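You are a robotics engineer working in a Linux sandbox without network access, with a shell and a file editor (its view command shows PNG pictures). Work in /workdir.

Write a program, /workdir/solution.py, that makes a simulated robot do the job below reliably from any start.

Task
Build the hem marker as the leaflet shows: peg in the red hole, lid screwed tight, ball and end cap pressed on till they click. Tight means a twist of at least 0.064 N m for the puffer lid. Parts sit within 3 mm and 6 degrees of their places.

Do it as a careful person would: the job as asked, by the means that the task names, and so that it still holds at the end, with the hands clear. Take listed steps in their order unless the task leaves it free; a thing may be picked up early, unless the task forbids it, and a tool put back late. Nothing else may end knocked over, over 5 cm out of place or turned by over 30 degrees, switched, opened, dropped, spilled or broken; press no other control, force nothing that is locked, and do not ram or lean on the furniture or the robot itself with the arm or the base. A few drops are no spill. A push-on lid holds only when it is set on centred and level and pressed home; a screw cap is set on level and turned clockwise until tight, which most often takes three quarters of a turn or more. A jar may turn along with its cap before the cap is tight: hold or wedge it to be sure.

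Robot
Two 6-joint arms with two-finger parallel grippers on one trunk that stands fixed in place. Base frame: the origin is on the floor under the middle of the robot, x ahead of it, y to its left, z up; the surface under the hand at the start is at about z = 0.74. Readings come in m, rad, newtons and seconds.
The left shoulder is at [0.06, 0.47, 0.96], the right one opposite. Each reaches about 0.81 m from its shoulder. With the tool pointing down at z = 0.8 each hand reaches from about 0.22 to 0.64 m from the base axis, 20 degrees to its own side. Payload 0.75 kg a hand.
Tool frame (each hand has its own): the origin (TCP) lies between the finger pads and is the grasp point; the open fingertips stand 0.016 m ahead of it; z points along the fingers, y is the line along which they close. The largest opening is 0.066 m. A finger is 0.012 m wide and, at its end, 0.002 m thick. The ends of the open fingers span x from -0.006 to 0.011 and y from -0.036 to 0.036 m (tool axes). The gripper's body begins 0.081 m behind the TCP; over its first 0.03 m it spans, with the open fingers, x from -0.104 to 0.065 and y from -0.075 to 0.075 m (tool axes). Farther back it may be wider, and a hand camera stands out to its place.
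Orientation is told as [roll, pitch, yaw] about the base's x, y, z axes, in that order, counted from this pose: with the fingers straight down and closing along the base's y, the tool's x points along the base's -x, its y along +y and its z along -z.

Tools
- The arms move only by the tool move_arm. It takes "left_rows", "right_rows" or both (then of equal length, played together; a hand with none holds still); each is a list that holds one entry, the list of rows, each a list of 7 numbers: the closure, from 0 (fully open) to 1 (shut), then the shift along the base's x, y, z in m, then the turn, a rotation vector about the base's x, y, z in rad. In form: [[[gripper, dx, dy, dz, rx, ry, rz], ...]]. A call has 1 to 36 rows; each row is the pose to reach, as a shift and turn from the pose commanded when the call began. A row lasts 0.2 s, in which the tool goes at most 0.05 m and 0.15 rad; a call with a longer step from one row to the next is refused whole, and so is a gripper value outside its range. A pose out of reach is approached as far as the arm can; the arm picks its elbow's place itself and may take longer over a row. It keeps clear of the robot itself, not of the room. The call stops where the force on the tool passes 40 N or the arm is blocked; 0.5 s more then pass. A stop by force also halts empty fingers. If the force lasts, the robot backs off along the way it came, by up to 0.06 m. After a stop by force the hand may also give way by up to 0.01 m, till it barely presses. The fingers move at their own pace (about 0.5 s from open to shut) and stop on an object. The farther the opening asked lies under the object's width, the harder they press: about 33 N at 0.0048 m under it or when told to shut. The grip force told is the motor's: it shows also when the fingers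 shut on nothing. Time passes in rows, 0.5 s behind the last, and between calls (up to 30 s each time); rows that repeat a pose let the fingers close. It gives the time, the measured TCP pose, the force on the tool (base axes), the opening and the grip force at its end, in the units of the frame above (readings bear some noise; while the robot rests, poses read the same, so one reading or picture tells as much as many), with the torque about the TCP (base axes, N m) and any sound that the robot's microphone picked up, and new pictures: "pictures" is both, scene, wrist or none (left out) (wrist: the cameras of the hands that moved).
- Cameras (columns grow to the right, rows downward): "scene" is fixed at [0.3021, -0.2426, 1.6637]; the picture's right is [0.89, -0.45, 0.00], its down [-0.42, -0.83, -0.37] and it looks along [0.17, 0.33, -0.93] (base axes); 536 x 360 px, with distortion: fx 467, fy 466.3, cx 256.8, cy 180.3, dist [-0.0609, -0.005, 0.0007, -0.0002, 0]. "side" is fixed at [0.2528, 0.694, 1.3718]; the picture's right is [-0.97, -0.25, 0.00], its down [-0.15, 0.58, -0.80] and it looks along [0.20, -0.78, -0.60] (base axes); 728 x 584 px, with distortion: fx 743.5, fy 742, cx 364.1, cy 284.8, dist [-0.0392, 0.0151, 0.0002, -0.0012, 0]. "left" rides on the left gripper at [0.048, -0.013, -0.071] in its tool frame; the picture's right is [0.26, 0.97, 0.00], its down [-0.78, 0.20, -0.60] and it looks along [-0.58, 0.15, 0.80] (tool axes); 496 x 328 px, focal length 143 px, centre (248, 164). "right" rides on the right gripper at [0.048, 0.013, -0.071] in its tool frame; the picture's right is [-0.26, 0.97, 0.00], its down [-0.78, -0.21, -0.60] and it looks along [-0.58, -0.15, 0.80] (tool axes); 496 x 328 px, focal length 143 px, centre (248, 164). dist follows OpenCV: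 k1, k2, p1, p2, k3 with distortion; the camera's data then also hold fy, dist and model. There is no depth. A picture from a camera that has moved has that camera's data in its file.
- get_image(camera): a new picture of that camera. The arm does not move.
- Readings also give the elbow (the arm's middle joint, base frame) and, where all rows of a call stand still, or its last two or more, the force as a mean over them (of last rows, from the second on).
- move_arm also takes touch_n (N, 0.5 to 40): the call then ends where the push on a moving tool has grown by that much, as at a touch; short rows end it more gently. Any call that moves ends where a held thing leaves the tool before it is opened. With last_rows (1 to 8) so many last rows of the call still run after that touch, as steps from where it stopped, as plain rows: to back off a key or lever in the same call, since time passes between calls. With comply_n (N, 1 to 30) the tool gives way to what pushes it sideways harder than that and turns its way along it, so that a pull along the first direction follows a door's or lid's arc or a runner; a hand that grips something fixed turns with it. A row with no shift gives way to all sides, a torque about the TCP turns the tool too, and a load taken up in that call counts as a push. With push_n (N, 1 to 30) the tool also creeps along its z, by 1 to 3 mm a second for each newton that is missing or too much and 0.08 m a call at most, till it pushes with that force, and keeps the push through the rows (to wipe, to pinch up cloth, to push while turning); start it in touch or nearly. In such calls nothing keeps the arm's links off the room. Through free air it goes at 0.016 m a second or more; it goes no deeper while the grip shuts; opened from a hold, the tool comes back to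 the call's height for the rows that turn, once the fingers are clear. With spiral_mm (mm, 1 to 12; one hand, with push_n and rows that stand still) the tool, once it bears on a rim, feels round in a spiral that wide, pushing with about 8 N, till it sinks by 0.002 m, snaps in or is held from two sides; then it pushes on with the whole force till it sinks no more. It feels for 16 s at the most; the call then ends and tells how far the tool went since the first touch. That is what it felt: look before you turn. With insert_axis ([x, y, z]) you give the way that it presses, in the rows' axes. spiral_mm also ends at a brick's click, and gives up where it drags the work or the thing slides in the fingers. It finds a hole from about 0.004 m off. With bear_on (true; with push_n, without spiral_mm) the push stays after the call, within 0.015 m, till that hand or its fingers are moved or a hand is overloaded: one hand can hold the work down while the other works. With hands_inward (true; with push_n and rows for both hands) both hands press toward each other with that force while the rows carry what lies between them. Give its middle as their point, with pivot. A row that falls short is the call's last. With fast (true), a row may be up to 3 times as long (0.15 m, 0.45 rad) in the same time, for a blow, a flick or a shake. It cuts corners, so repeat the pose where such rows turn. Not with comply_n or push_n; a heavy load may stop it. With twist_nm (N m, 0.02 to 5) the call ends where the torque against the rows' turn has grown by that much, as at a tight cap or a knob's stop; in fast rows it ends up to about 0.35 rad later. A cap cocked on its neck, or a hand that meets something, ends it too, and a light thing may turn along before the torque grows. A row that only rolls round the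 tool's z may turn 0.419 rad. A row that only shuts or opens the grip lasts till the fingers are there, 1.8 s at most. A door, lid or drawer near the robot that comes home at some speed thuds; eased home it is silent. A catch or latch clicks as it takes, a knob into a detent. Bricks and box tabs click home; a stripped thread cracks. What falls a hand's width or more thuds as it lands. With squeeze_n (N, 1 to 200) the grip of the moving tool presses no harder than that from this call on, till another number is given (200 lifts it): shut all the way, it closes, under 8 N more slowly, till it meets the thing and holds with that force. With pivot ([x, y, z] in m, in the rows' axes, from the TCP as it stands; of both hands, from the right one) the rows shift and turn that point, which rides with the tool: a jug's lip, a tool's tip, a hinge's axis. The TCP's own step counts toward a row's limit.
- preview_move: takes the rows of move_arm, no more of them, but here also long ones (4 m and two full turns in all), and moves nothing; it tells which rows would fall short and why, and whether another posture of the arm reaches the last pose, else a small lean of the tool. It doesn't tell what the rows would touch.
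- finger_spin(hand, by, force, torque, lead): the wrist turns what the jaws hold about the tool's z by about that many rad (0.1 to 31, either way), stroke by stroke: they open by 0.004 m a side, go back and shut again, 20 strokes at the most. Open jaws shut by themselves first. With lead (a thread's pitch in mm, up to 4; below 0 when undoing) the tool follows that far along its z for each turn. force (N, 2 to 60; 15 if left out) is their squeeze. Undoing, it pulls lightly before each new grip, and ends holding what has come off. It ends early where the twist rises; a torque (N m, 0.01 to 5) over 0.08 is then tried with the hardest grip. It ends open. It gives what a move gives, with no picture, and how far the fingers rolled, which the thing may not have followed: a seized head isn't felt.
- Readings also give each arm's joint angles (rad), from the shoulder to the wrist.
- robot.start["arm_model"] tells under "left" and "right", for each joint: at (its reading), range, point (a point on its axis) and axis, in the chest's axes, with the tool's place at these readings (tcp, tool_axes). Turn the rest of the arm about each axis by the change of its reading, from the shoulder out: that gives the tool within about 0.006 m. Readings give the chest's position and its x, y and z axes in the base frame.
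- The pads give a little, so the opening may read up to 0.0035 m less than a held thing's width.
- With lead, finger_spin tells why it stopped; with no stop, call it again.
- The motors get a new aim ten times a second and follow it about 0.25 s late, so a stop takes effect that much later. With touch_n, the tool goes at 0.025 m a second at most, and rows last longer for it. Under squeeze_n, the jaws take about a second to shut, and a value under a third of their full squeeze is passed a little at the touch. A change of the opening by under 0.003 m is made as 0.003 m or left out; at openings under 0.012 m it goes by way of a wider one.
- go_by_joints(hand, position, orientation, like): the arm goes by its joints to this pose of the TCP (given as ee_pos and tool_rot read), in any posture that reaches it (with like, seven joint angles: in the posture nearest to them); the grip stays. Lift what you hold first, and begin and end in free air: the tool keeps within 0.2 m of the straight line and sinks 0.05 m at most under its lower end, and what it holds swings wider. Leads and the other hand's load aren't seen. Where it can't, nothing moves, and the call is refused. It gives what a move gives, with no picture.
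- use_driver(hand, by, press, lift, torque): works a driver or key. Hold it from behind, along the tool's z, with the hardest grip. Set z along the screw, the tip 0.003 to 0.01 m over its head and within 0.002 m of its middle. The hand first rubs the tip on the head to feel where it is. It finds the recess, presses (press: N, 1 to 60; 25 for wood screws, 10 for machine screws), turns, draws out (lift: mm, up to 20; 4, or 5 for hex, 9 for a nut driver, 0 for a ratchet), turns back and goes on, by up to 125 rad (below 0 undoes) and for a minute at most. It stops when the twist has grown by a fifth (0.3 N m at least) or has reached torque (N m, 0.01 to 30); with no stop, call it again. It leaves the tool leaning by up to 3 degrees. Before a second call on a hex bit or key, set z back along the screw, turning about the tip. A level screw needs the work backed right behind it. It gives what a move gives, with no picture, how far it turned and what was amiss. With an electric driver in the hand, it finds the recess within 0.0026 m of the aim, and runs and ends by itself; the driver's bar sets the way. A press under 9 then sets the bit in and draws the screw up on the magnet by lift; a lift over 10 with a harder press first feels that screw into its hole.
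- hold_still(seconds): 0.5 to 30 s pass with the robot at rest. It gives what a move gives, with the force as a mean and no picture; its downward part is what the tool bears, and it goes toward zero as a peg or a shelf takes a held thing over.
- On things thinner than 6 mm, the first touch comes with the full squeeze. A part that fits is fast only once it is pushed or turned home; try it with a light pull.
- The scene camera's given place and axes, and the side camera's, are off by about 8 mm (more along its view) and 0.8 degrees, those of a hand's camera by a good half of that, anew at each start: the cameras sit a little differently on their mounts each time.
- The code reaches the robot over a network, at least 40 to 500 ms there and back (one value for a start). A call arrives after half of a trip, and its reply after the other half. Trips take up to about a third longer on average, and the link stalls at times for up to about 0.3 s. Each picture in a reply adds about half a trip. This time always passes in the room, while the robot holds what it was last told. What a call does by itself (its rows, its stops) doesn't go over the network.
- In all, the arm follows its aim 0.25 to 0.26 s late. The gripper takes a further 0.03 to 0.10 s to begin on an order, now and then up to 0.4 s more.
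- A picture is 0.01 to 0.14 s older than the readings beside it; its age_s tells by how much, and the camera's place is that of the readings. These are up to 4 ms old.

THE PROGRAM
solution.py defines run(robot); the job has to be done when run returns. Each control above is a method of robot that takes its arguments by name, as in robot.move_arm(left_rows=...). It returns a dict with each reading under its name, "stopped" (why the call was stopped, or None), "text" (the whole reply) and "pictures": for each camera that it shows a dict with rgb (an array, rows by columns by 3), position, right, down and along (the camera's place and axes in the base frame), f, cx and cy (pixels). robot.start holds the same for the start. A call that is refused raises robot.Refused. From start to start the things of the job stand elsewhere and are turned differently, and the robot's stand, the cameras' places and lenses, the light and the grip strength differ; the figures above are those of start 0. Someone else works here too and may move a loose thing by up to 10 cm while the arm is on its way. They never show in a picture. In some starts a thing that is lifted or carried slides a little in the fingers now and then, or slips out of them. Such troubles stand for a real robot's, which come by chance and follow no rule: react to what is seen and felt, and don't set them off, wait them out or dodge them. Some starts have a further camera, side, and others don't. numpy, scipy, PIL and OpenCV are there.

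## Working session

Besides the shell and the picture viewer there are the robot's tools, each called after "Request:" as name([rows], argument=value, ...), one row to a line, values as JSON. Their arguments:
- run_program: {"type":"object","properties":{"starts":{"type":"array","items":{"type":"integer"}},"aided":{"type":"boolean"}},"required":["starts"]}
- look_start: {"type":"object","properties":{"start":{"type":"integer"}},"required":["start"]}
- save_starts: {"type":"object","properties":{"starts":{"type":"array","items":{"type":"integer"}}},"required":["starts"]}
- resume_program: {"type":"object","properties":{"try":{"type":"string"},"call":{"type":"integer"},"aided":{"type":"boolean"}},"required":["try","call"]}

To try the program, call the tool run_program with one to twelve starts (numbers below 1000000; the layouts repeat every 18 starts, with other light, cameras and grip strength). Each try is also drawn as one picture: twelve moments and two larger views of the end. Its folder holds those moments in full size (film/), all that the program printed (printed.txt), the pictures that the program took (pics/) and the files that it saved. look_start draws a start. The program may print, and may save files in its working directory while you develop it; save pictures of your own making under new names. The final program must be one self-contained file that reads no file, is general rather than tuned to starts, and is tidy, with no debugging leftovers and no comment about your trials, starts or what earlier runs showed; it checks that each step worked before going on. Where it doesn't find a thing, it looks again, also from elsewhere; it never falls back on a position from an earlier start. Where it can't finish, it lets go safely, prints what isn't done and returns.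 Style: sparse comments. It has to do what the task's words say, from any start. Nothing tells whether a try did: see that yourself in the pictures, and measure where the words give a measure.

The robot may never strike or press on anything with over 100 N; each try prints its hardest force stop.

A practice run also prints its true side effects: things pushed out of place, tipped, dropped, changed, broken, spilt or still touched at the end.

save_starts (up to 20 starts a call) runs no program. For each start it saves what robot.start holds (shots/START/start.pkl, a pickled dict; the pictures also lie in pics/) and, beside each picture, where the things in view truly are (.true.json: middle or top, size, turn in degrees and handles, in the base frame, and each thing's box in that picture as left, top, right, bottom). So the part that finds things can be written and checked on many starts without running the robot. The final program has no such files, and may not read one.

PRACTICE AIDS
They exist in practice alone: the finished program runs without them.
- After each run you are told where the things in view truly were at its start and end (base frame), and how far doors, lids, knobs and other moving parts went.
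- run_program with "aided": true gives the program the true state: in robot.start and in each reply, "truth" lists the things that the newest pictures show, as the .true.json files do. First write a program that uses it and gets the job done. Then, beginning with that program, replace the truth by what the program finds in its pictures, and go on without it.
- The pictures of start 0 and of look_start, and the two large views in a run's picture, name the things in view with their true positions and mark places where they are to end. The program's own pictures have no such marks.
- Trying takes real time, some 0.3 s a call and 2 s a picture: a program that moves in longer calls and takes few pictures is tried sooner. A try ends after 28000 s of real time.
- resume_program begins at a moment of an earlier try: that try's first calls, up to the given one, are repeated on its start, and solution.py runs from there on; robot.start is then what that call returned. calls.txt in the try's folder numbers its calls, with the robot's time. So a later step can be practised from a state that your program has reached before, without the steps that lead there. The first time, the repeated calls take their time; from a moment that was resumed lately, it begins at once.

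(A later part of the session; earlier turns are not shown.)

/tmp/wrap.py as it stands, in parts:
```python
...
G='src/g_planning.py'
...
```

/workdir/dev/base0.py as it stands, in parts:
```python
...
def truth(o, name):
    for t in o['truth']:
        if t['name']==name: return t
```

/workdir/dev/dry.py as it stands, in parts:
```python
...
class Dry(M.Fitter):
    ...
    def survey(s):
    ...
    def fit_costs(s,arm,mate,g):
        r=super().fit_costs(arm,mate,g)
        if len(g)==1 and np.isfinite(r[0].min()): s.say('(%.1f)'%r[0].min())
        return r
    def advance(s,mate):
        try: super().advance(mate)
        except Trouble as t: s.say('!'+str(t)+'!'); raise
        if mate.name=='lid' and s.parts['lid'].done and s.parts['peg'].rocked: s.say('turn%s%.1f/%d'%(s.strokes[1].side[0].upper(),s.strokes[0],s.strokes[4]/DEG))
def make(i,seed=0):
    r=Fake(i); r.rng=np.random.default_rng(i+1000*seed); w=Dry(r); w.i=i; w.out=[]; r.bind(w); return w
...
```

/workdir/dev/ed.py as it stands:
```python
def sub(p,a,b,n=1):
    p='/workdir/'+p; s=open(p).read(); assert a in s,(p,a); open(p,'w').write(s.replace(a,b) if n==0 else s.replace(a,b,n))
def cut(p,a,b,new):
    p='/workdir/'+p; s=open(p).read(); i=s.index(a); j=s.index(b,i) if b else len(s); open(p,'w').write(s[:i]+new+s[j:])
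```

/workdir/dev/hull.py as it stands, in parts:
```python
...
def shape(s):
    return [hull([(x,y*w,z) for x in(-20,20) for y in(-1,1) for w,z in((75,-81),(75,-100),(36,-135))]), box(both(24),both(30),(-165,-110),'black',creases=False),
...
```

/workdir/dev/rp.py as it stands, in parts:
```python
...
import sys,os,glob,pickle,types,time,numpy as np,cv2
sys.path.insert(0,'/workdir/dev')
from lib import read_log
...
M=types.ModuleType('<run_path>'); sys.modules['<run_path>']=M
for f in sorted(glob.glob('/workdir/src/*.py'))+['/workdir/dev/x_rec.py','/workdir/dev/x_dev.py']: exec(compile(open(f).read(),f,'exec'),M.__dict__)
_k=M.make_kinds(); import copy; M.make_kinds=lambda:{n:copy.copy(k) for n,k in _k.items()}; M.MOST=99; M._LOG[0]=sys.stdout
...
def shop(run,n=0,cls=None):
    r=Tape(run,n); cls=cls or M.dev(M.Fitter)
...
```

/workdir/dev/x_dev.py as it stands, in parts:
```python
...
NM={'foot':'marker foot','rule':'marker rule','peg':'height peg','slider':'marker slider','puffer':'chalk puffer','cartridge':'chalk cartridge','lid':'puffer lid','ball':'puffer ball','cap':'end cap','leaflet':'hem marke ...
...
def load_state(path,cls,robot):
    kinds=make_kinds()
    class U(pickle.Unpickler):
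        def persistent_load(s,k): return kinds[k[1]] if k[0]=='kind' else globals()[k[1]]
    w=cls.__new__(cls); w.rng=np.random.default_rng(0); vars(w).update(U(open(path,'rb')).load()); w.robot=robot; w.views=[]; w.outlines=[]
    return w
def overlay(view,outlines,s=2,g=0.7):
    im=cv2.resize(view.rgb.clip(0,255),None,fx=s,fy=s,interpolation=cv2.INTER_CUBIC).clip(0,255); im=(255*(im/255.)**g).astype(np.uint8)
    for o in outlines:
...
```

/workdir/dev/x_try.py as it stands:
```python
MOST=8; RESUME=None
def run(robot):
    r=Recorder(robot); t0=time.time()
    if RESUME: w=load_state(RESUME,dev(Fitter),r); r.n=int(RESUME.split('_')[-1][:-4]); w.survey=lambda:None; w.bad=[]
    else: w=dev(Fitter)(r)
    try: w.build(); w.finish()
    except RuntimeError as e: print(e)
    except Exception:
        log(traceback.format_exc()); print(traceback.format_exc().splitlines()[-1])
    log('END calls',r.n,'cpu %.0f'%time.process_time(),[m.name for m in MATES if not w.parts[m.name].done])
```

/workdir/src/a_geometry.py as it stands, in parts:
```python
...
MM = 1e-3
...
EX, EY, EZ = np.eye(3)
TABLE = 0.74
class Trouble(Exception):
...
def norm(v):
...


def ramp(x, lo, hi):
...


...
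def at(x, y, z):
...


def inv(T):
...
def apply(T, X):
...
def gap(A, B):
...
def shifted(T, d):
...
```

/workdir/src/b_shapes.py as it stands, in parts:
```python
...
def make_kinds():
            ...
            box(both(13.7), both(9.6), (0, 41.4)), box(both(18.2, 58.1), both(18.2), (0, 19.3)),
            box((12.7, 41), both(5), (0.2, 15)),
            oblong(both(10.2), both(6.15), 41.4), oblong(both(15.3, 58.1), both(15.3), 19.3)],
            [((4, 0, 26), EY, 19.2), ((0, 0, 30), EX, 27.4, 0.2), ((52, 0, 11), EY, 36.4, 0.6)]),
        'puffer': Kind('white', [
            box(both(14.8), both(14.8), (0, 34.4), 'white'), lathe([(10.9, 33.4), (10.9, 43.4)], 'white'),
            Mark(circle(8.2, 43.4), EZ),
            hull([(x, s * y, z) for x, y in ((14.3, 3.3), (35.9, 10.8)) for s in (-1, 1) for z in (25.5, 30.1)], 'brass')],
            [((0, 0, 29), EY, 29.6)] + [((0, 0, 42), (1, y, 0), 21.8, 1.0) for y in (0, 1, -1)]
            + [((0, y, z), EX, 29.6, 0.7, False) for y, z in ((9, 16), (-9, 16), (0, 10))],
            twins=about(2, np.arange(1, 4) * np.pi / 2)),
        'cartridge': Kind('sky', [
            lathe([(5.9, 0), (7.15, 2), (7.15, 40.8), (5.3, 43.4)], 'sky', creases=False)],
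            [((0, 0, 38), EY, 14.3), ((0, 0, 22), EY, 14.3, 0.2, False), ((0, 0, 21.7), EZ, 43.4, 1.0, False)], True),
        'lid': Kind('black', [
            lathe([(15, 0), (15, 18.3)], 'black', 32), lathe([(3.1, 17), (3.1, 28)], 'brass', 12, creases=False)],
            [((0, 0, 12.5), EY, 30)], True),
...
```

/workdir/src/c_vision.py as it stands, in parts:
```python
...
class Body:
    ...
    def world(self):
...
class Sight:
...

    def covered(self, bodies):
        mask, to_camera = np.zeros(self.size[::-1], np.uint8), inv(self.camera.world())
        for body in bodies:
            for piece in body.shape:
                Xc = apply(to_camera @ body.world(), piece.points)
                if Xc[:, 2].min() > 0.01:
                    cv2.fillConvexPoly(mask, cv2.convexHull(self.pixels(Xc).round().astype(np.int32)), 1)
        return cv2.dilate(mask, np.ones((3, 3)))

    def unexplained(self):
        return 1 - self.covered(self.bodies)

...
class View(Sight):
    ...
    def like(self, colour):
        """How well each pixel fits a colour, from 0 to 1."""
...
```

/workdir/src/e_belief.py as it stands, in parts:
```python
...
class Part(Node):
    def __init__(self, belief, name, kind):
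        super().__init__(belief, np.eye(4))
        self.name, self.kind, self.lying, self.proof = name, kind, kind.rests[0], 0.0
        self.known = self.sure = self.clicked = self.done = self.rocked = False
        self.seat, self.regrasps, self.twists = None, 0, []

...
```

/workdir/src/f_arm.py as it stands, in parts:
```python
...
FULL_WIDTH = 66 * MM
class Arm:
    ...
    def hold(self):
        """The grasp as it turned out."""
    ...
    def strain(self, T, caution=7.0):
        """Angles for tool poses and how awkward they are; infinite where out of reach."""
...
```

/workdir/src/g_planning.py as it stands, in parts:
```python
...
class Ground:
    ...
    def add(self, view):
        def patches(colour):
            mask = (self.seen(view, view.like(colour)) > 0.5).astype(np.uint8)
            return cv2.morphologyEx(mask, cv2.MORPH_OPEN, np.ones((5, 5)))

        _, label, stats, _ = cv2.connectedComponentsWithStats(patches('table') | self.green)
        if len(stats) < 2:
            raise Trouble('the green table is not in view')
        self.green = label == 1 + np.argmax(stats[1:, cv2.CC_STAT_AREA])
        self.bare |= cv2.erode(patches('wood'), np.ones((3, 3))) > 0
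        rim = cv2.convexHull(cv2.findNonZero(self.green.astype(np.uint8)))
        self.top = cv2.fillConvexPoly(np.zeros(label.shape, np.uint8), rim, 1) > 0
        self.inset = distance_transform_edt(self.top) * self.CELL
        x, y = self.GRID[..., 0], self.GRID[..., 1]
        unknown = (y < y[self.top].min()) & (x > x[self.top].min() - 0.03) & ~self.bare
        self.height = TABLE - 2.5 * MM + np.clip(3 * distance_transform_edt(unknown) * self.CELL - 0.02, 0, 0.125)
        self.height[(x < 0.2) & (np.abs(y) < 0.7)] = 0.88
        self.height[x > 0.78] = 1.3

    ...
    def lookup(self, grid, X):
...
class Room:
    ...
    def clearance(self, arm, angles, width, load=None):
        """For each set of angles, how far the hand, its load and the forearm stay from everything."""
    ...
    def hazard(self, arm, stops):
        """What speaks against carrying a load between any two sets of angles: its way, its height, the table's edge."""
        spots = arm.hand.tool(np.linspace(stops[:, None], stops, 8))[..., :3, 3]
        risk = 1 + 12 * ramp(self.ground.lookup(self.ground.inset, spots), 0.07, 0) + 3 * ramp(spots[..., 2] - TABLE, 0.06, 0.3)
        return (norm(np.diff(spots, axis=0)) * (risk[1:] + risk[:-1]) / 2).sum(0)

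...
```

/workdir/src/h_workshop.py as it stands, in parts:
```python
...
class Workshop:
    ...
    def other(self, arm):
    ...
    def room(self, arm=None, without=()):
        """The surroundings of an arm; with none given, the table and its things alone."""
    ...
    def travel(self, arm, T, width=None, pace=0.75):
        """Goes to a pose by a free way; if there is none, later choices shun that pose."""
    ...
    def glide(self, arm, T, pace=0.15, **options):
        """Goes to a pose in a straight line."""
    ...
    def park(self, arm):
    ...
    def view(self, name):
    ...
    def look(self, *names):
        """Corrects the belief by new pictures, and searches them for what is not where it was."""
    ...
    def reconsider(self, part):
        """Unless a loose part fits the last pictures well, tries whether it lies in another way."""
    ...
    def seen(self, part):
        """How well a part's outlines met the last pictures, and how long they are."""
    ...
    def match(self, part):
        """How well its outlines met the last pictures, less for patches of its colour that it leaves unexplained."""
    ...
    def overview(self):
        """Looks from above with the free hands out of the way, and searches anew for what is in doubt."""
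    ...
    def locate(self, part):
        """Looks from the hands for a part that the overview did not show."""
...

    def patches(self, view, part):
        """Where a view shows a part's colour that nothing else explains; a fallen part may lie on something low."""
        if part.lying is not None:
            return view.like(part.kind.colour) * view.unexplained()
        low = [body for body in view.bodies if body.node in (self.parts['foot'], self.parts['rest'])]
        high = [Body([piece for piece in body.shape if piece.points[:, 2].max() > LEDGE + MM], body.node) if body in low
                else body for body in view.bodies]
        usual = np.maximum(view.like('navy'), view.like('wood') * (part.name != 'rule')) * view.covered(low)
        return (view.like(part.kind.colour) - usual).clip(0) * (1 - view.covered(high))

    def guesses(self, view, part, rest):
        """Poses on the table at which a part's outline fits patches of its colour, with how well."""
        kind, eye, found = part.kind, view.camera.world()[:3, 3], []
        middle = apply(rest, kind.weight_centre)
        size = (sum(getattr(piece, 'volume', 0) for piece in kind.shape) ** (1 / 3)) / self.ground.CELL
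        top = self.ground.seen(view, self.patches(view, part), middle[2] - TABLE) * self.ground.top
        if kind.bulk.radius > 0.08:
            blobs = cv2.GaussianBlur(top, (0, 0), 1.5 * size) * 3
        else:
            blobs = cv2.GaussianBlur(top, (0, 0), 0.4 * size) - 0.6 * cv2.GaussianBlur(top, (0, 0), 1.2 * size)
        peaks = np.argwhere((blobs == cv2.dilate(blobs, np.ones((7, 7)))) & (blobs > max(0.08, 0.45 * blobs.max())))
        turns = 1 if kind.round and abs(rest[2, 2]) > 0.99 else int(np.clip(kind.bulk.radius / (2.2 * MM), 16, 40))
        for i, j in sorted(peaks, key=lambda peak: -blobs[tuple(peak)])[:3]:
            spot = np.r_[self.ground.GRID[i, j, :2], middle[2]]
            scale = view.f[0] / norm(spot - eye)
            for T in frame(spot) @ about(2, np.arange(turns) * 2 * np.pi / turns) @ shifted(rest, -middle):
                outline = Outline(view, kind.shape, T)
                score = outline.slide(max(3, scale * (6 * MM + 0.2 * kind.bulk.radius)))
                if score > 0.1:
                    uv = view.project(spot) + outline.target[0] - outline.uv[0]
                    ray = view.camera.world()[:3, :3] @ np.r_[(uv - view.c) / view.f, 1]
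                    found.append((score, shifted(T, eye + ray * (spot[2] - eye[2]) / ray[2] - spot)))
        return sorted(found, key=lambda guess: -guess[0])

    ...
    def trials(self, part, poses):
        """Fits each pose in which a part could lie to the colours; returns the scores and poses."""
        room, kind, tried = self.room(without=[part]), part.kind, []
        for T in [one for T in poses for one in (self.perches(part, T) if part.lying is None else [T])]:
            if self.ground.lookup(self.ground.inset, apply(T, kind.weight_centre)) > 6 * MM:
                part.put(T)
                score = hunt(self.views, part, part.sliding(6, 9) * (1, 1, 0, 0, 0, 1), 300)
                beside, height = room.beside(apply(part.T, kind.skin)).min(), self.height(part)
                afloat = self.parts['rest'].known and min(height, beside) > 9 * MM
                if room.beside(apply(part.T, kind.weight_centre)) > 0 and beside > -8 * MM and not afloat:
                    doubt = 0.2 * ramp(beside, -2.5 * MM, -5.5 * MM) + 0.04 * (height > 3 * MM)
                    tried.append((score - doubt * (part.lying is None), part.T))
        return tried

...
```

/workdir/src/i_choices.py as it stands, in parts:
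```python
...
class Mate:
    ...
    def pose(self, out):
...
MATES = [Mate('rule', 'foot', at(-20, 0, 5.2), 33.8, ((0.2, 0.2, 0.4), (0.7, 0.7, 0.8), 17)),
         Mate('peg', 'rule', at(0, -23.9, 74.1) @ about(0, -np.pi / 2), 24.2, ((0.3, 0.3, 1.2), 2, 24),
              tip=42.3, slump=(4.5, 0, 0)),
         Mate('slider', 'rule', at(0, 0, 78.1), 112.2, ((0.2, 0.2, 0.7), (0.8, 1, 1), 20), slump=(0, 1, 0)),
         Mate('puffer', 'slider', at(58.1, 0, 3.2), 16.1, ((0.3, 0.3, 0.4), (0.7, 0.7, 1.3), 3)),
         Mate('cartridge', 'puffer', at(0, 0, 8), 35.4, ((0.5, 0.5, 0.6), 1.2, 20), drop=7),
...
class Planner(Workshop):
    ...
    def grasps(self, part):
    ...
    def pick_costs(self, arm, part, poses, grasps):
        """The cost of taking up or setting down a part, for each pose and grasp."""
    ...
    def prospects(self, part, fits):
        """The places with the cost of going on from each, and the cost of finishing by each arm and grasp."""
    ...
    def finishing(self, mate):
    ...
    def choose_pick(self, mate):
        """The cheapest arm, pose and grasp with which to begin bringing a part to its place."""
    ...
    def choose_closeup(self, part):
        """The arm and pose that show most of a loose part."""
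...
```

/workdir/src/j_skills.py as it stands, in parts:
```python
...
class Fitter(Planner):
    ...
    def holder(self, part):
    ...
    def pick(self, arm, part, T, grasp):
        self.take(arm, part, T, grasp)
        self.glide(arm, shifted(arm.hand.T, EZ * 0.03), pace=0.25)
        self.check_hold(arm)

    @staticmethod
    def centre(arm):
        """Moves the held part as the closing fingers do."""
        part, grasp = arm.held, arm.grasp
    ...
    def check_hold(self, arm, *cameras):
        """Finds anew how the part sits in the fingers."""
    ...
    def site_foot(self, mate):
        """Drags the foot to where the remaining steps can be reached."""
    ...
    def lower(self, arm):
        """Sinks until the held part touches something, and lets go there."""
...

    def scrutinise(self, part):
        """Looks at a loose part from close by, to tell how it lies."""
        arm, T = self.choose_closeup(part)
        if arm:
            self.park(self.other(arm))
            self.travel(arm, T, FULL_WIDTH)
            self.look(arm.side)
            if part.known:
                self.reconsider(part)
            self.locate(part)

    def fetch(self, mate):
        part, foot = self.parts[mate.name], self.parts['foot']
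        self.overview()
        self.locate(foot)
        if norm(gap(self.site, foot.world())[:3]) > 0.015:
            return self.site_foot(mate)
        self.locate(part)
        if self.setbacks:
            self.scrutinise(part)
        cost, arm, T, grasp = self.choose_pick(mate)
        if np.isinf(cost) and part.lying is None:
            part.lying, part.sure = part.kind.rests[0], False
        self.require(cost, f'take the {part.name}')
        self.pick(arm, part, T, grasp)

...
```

```bash
cd /workdir && cp -r src old/src_030 && cat > /tmp/e4.py <<'EOF'
import sys; sys.path.insert(0,'/workdir/dev')
from ed import *
sub('src/c_vision.py',"def covered(self, bodies):","def covered(self, bodies, but=()):")
sub('src/c_vision.py',"if Xc[:, 2].min() > 0.01:\n                    cv2.fill","if Xc[:, 2].min() > 0.01 and piece not in but:\n                    cv2.fill")
sub('src/c_vision.py',"""    def unexplained(self):
        return 1 - self.covered(self.bodies)""","""    def unexplained(self, but=()):
        return 1 - self.covered(self.bodies, but)""")
cut('src/h_workshop.py','    def patches(self','    def guesses(self','''    def patches(self, view, part, height):
        """Seen from above, where a part's colour shows unexplained. A fallen one may lie on or beyond other things."""
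        ground, colour, shelves, area = self.ground, part.kind.colour, [], self.ground.top
        if part.lying is None:
            shelves = self.parts['foot'].kind.shape[:2] * (colour != 'sky') + self.parts['rest'].kind.shape * (colour != 'brass')
            area = area + 0.6 * ground.verge * (colour not in ('wood', 'brass'))
        return (ground.seen(view, view.like(colour) * view.unexplained(shelves), height) * area).astype(np.float32)

''')
sub('src/h_workshop.py',"top = self.ground.seen(view, self.patches(view, part), middle[2] - TABLE) * self.ground.top","top = self.patches(view, part, middle[2] - TABLE)")
sub('src/h_workshop.py',"""            if self.ground.lookup(self.ground.inset, apply(T, kind.weight_centre)) > 6 * MM:
""","""            middle = apply(T, kind.weight_centre)
            astray = self.ground.lookup(self.ground.inset, middle) < 6 * MM
            if not astray or part.lying is None and self.ground.lookup(self.ground.verge, middle):
""")
sub('src/h_workshop.py',"""                    doubt = 0.2 * ramp(beside, -2.5 * MM, -5.5 * MM) + 0.04 * (height > 3 * MM)
""","""                    doubt = 0.2 * ramp(beside, -2.5 * MM, -5.5 * MM) + 0.04 * (height > 3 * MM) + 0.08 * astray
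                    doubt += 0.12 * sum(norm(middle - spot) < 0.03 for spot in part.mirages)
""")
sub('src/e_belief.py',"self.seat, self.regrasps, self.twists = None, 0, []","self.seat, self.regrasps, self.twists, self.mirages = None, 0, [], []")
sub('src/g_planning.py',"""        unknown = (y < y[self.top].min()) & (x > x[self.top].min() - 0.03) & ~self.bare
        self.height = TABLE - 2.5 * MM + np.clip(3 * distance_transform_edt(unknown) * self.CELL - 0.02, 0, 0.125)
""","""        beside = (y < y[self.top].min()) & (x > x[self.top].min() - 0.03)
        unknown = distance_transform_edt(beside & ~self.bare) * self.CELL
        self.verge = (np.abs(y - y[self.top].min() + 0.025) < 0.04) & self.top.any(1)[:, None] & (self.inset < 7 * MM)
        self.height = TABLE - 2.5 * MM + np.clip(3 * unknown - 0.02, 0, 0.125)
""")
sub('src/g_planning.py',"""        risk = 1 + 12 * ramp(self.ground.lookup(self.ground.inset, spots), 0.07, 0) + 3 * ramp(spots[..., 2] - TABLE, 0.06, 0.3)
""","""        inset, height = self.ground.lookup(self.ground.inset, spots), spots[..., 2] - TABLE
        risk = 1 + 12 * ramp(inset, 0.07, 0) + 3 * ramp(height, 0.06, 0.3)
""")
cut('src/j_skills.py','    def scrutinise(self','    def fetch(self','''    def scrutinise(self, part):
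        """Looks at a loose part from close by, to tell how it lies."""
        (arm, T), spot = self.choose_closeup(part), part.centre()
        if arm:
            self.park(self.other(arm))
            self.travel(arm, T, FULL_WIDTH)
            self.look(arm.side)
            if part.known:
                self.reconsider(part)
        if part.lying is None and not (arm and part.known and self.match(part) > 0.35):
            part.mirages.append(spot)
            part.known = False
            raise Trouble(f'the {part.name} is not where it seemed to be')
        self.locate(part)

''')
sub('src/j_skills.py',"""        self.glide(arm, shifted(arm.hand.T, EZ * 0.03), pace=0.25)
        self.check_hold(arm)
""","""        self.glide(arm, shifted(arm.hand.T, EZ * 0.03), pace=0.25)
        self.check_hold(arm)
        if apply(part.T, grasp.point)[2] > 18 * MM and part.name not in ('rule', 'ball'):
            self.lower(arm)
            raise Trouble(f'the {part.name} slid to the fingertips')
""")
sub('src/b_shapes.py',"[((0, 0, 29), EY, 29.6)] + [((0, 0, 42), (1, y, 0), 21.8, 1.0) for y in (0, 1, -1)]","[((0, 0, 29), EY, 29.6), ((0, 0, 40), EX, 21.8, 1.0)] + [((0, 0, 42), (1, y, 0), 21.8, 1.6) for y in (0, 1, -1)]")
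sub('dev/x_dev.py',"w.views=[]; w.outlines=[]\n","w.views=[]; w.outlines=[]\n    for p in w.parts.values(): vars(p).setdefault('mirages',[])\n    g=w.ground; y=g.GRID[...,1]; vars(g).setdefault('verge',(np.abs(y - y[g.top].min() + 0.025) < 0.04) & g.top.any(1)[:, None] & (g.inset < 7 * MM))\n")
EOF
python3 /tmp/e4.py; awk 'length>125' src/*.py; cd dev; cat > t9.py <<'EOF'
from rp import *
np.set_printoptions(precision=2)
for run,n,name,mate in(('030_start91',553,'cap',7),('030_start97',179,'puffer',3)):
    w=shop(run,n); p=w.parts[name]
    def show(t): print(t,'known',p.known,'c',p.centre()*1e3,'z',p.world()[:3,2],'seen %.2f/%d'%w.seen(p),w.match(p))
    w.overview(); show('overview'); print(w.robot.truth[NM[name]])
    c,arm,T,g=w.choose_pick(MATES[mate]); print(c,arm.side,g.point*1e3,g.width,(T@g.T)[:3,2], w.choose_closeup(p)[0])
    if name=='puffer': print(sorted({(tuple(g.point*1e3),round(g.cost,1)) for g in p.kind.grasps}), sum(g.point[2]==0.04 for g in p.kind.grasps))
EOF
python3 t9.py
```

```text
            shelves = self.parts['foot'].kind.shape[:2] * (colour != 'sky') + self.parts['rest'].kind.shape * (colour != 'brass')
554 anchor [0.22 0.63 0.56] None
556 look s foo 0.94/212 rul 0.97/42 peg 0.93/16 sli 0.85/89 puf 0.98/32 lid 0.77/22 bal 1.00/32
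overview known True c [421.22   9.02 764.46] z [0.8  0.6  0.05] seen 0.98/6 0.9834208834278357
{'name': 'end cap', 'centre': [0.421, 0.01, 0.766], 'size': [0.022, 0.022, 0.016], 'yaw': -56.0, 'tilt': 90, 'foot_top_z': [0.752, 0.779]}
inf left [0.  0.  8.5] 0.0214 [-0.8  -0.6  -0.05] <<run_path>.Arm object at 0x7ff40fccf750>
180 anchor [0.45 0.1  0.26] None
182 look s foo 0.90/200 rul 0.91/48 sli 0.79/125 puf 0.94/68 lid 1.00/34 bal 1.00/34 cap 1.00/15
overview known True c [ 439.51 -281.05  754.83] z [-0.2  -0.98  0.06] seen 0.94/68 0.7400796043960916
{'name': 'chalk puffer', 'centre': [0.44, -0.279, 0.755], 'size': [0.051, 0.03, 0.044], 'yaw': 168.0, 'tilt': 90, 'foot_top_z': [0.74, 0.77]}
14.138469407203386 right [ 0.  0. 10.] 0.0296 [-0.1  -0.54 -0.83] <<run_path>.Arm object at 0x7ff40ba28050>
[((np.float64(0.0), np.float64(-9.000000000000002), np.float64(16.0)), 0.7), ((np.float64(0.0), np.float64(-9.000000000000002), np.float64(16.0)), 0.9), ((np.float64(0.0), np.float64(0.0), np.float64(10.0)), 0.7), ((np.float64(0.0), np.float64(0.0), np.float64(10.0)), 0.9), ((np.float64(0.0), np.float64(0.0), np.float64(29.0)), 0.0), ((np.float64(0.0), np.float64(0.0), np.float64(29.0)), 0.2), ((np.float64(0.0), np.float64(0.0), np.float64(42.0)), 1.6), ((np.float64(0.0), np.float64(0.0), np.float64(42.0)), 1.8), ((np.float64(0.0), np.float64(9.000000000000002), np.float64(16.0)), 0.7), ((np.float64(0.0), np.float64(9.000000000000002), np.float64(16.0)), 0.9)] 0
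```

```bash
cd /workdir && cat > /tmp/e5.py <<'EOF'
import sys; sys.path.insert(0,'/workdir/dev')
from ed import *
sub('src/b_shapes.py',"[((0, 0, 29), EY, 29.6), ((0, 0, 40), EX, 21.8, 1.0)] + [((0, 0, 42), (1, y, 0), 21.8, 1.6) for y in (0, 1, -1)]","[((0, 0, 29), EY, 29.6)] + [((0, 0, 42), (1, y, 0), 21.8, 1.3) for y in (0, 1, -1)]")
sub('src/h_workshop.py',"""            shelves = self.parts['foot'].kind.shape[:2] * (colour != 'sky') + self.parts['rest'].kind.shape * (colour != 'brass')
""","""            plate, rest = self.parts['foot'].kind.shape[:2], self.parts['rest'].kind.shape
            shelves = plate if colour == 'brass' else rest if colour == 'sky' else plate + rest
""")
EOF
python3 /tmp/e5.py; awk 'length>125' src/*.py; cd dev; (for a in "4 7:1" "8 10:2"; do python3 dry.py $a > /tmp/dry_${a// /_}.txt 2>&1 & done; wait); cat /tmp/dry_4_7:1.txt /tmp/dry_8_10:2.txt; cd ..; python3 dev/build.py all dev/x_rec.py dev/x_dev.py dev/x_try.py
```

```text
4 OK foot 480,117,10 foo:L0 >475,129,-53 foo:L12 >486,127,-105 foo:L24 >460,73,-175 rul:L6 (0.9) peg:L48 put peg:L6 (0.8) sli:L48 (0.4) pokeL0 puf:R48 (2.3) car:R36 (2.0) lid:R36 (0.4) turnL2.7/90 bal:R48 (0.6) cap:L24 (0.3) | calls 337 pics 146 43s
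7:1 OK foot 479,70,178 rul:L6 !no way to go on with the rule! !no way to go on with the rule! put rul:L6 (1.2) peg:L48 put peg:L6 (0.7) sli:L48 (0.5) pokeL0 puf:R12 put puf:L12 (0.2) car:L24 (1.0) lid:R48 (0.5) turnL2.7/90 bal:R50 (0.4) cap:R48 (1.6) | calls 329 pics 148 51s
8 OK foot 536,37,165 foo:L48 >512,65,-168 rul:L18 (0.5) peg:L48 put peg:L6 (1.0) sli:L48 (0.9) pokeL0 puf:R0 put puf:R60 (1.2) car:R48 (2.5) lid:L24 (0.2) turnL2.9/74 bal:R43 (0.5) cap:L48 (0.4) | calls 313 pics 139 31s
10:2 OK foot 521,-88,-88 rul:R42 (0.3) peg:L48 put peg:L18 (1.2) sli:L0 put sli:R36 (0.7) pokeR0 puf:L12 put puf:R36 (0.3) car:R24 (0.5) lid:R24 (0.2) turnR2.8/90 MOVED(449,-183,-57) !moved! bal:R14 (0.7) cap:R48 (0.4) | calls 337 pics 150 30s
2658 lines
```

```bash
cd /workdir/dev && cat > t9.py <<'EOF'
from dry import *
np.set_printoptions(precision=2)
for i in (7,2):
    w=make(i); w.survey(); w.site_foot(MATES[0]); rule=w.parts['rule']; mate=MATES[0]
    c,arm,T,g=w.choose_pick(mate); G=w.grasps(rule); k=G.index(g)
    print(i,'cost',c,arm.side,g.point*1e3,g.width,g.T[:3,2],'direct',w.finishing(mate)[arm][k], len(G))
    w.pick(arm,rule,T,g); print(gap(g.T,inv(rule.T))*np.r_[[1e3]*3,[57]*3])
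    pl,_=w.prospects(rule,w.finishing(mate))
    for groups,value in pl:
        print(len(groups),np.sort(value)[:8]); 
        for h in (g,arm.hold()):
            pc=w.pick_costs(arm,rule,groups,[h])[:,0,0]; print('  ',np.sort(pc)[:8],np.sort(pc+value)[:5])
EOF
python3 t9.py
```

```text
7 cost 3.1093382582490925 left [ 0.  0. 95.] 0.02 [-0.    0.99  0.1 ] direct 2.0673932764174543 378
[-0.97  0.06  0.46 -0.15 -0.53 -0.03]
31 [12.08   inf   inf   inf   inf   inf   inf   inf]
   [inf inf inf inf inf inf inf inf] [inf inf inf inf inf]
   [inf inf inf inf inf inf inf inf] [inf inf inf inf inf]
2 cost 1.1321640157127586 left [ 0.  0. 95.] 0.02 [-0.    0.99  0.1 ] direct 1.0383022748580268 378
[ 0.03  0.02 -0.4   0.3  -1.17 -0.61]
31 [5.25 5.36 5.58 5.78 5.8  5.8  5.8  5.8 ]
   [inf inf inf inf inf inf inf inf] [inf inf inf inf inf]
   [inf inf inf inf inf inf inf inf] [inf inf inf inf inf]
```

```bash
cd /workdir/dev && cat > t9.py <<'EOF'
from dry import *
np.set_printoptions(precision=2)
for i in (2,):
    w=make(i); w.survey(); mate=MATES[0]; rule=w.parts['rule']
    for _ in range(2): w.advance(mate)
    arm=w.holder(rule); print(w.out, gap(arm.grasp.T,inv(rule.T))*np.r_[[1e3]*3,[57]*3])
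    for h in (arm.grasp,arm.hold()):
        host=w.parts['foot'].world(); G=h.T
        last = host @ mate.pose(mate.drop)
        ways = np.array([last @ G, last @ G @ at(0, 0, -40), host @ mate.pose(mate.depth + 0.02) @ G, host @ mate.pose(mate.depth / 2 + mate.drop) @ G])
        a,c=arm.strain(ways); print(a,c, w.room(without=[rule]).clearance(arm,a,0.029)*1e3, M.Fitter.fit_costs(w,arm,mate,[h])[0])
EOF
python3 t9.py
```

```text
['foot 482,87,-107', 'foo:L24', '>459,42,-160', 'rul:L6'] [-0.01 -0.1   0.65 -0.23 -3.07  0.49]
[[-0.57 -0.43  1.52 -2.45  1.3   2.84]
 [-0.51 -0.46  1.64 -2.4   1.39  2.89]
 [-0.57 -0.58  1.58 -2.43  1.23  2.78]
 [-0.57 -0.48  1.54 -2.45  1.28  2.82]] [0.28 0.44 0.13 0.24] [ 8.6  12.48 40.   35.75] [[1.04]]
[[-0.58 -0.4   1.5  -2.48  1.35  2.86]
 [-0.51 -0.42  1.62 -2.43  1.45  2.91]
 [-0.58 -0.55  1.57 -2.46  1.29  2.81]
 [-0.58 -0.45  1.52 -2.47  1.33  2.85]] [0.36 0.53 0.2  0.31] [ 0.33  2.5  40.   15.1 ] [[inf]]
```

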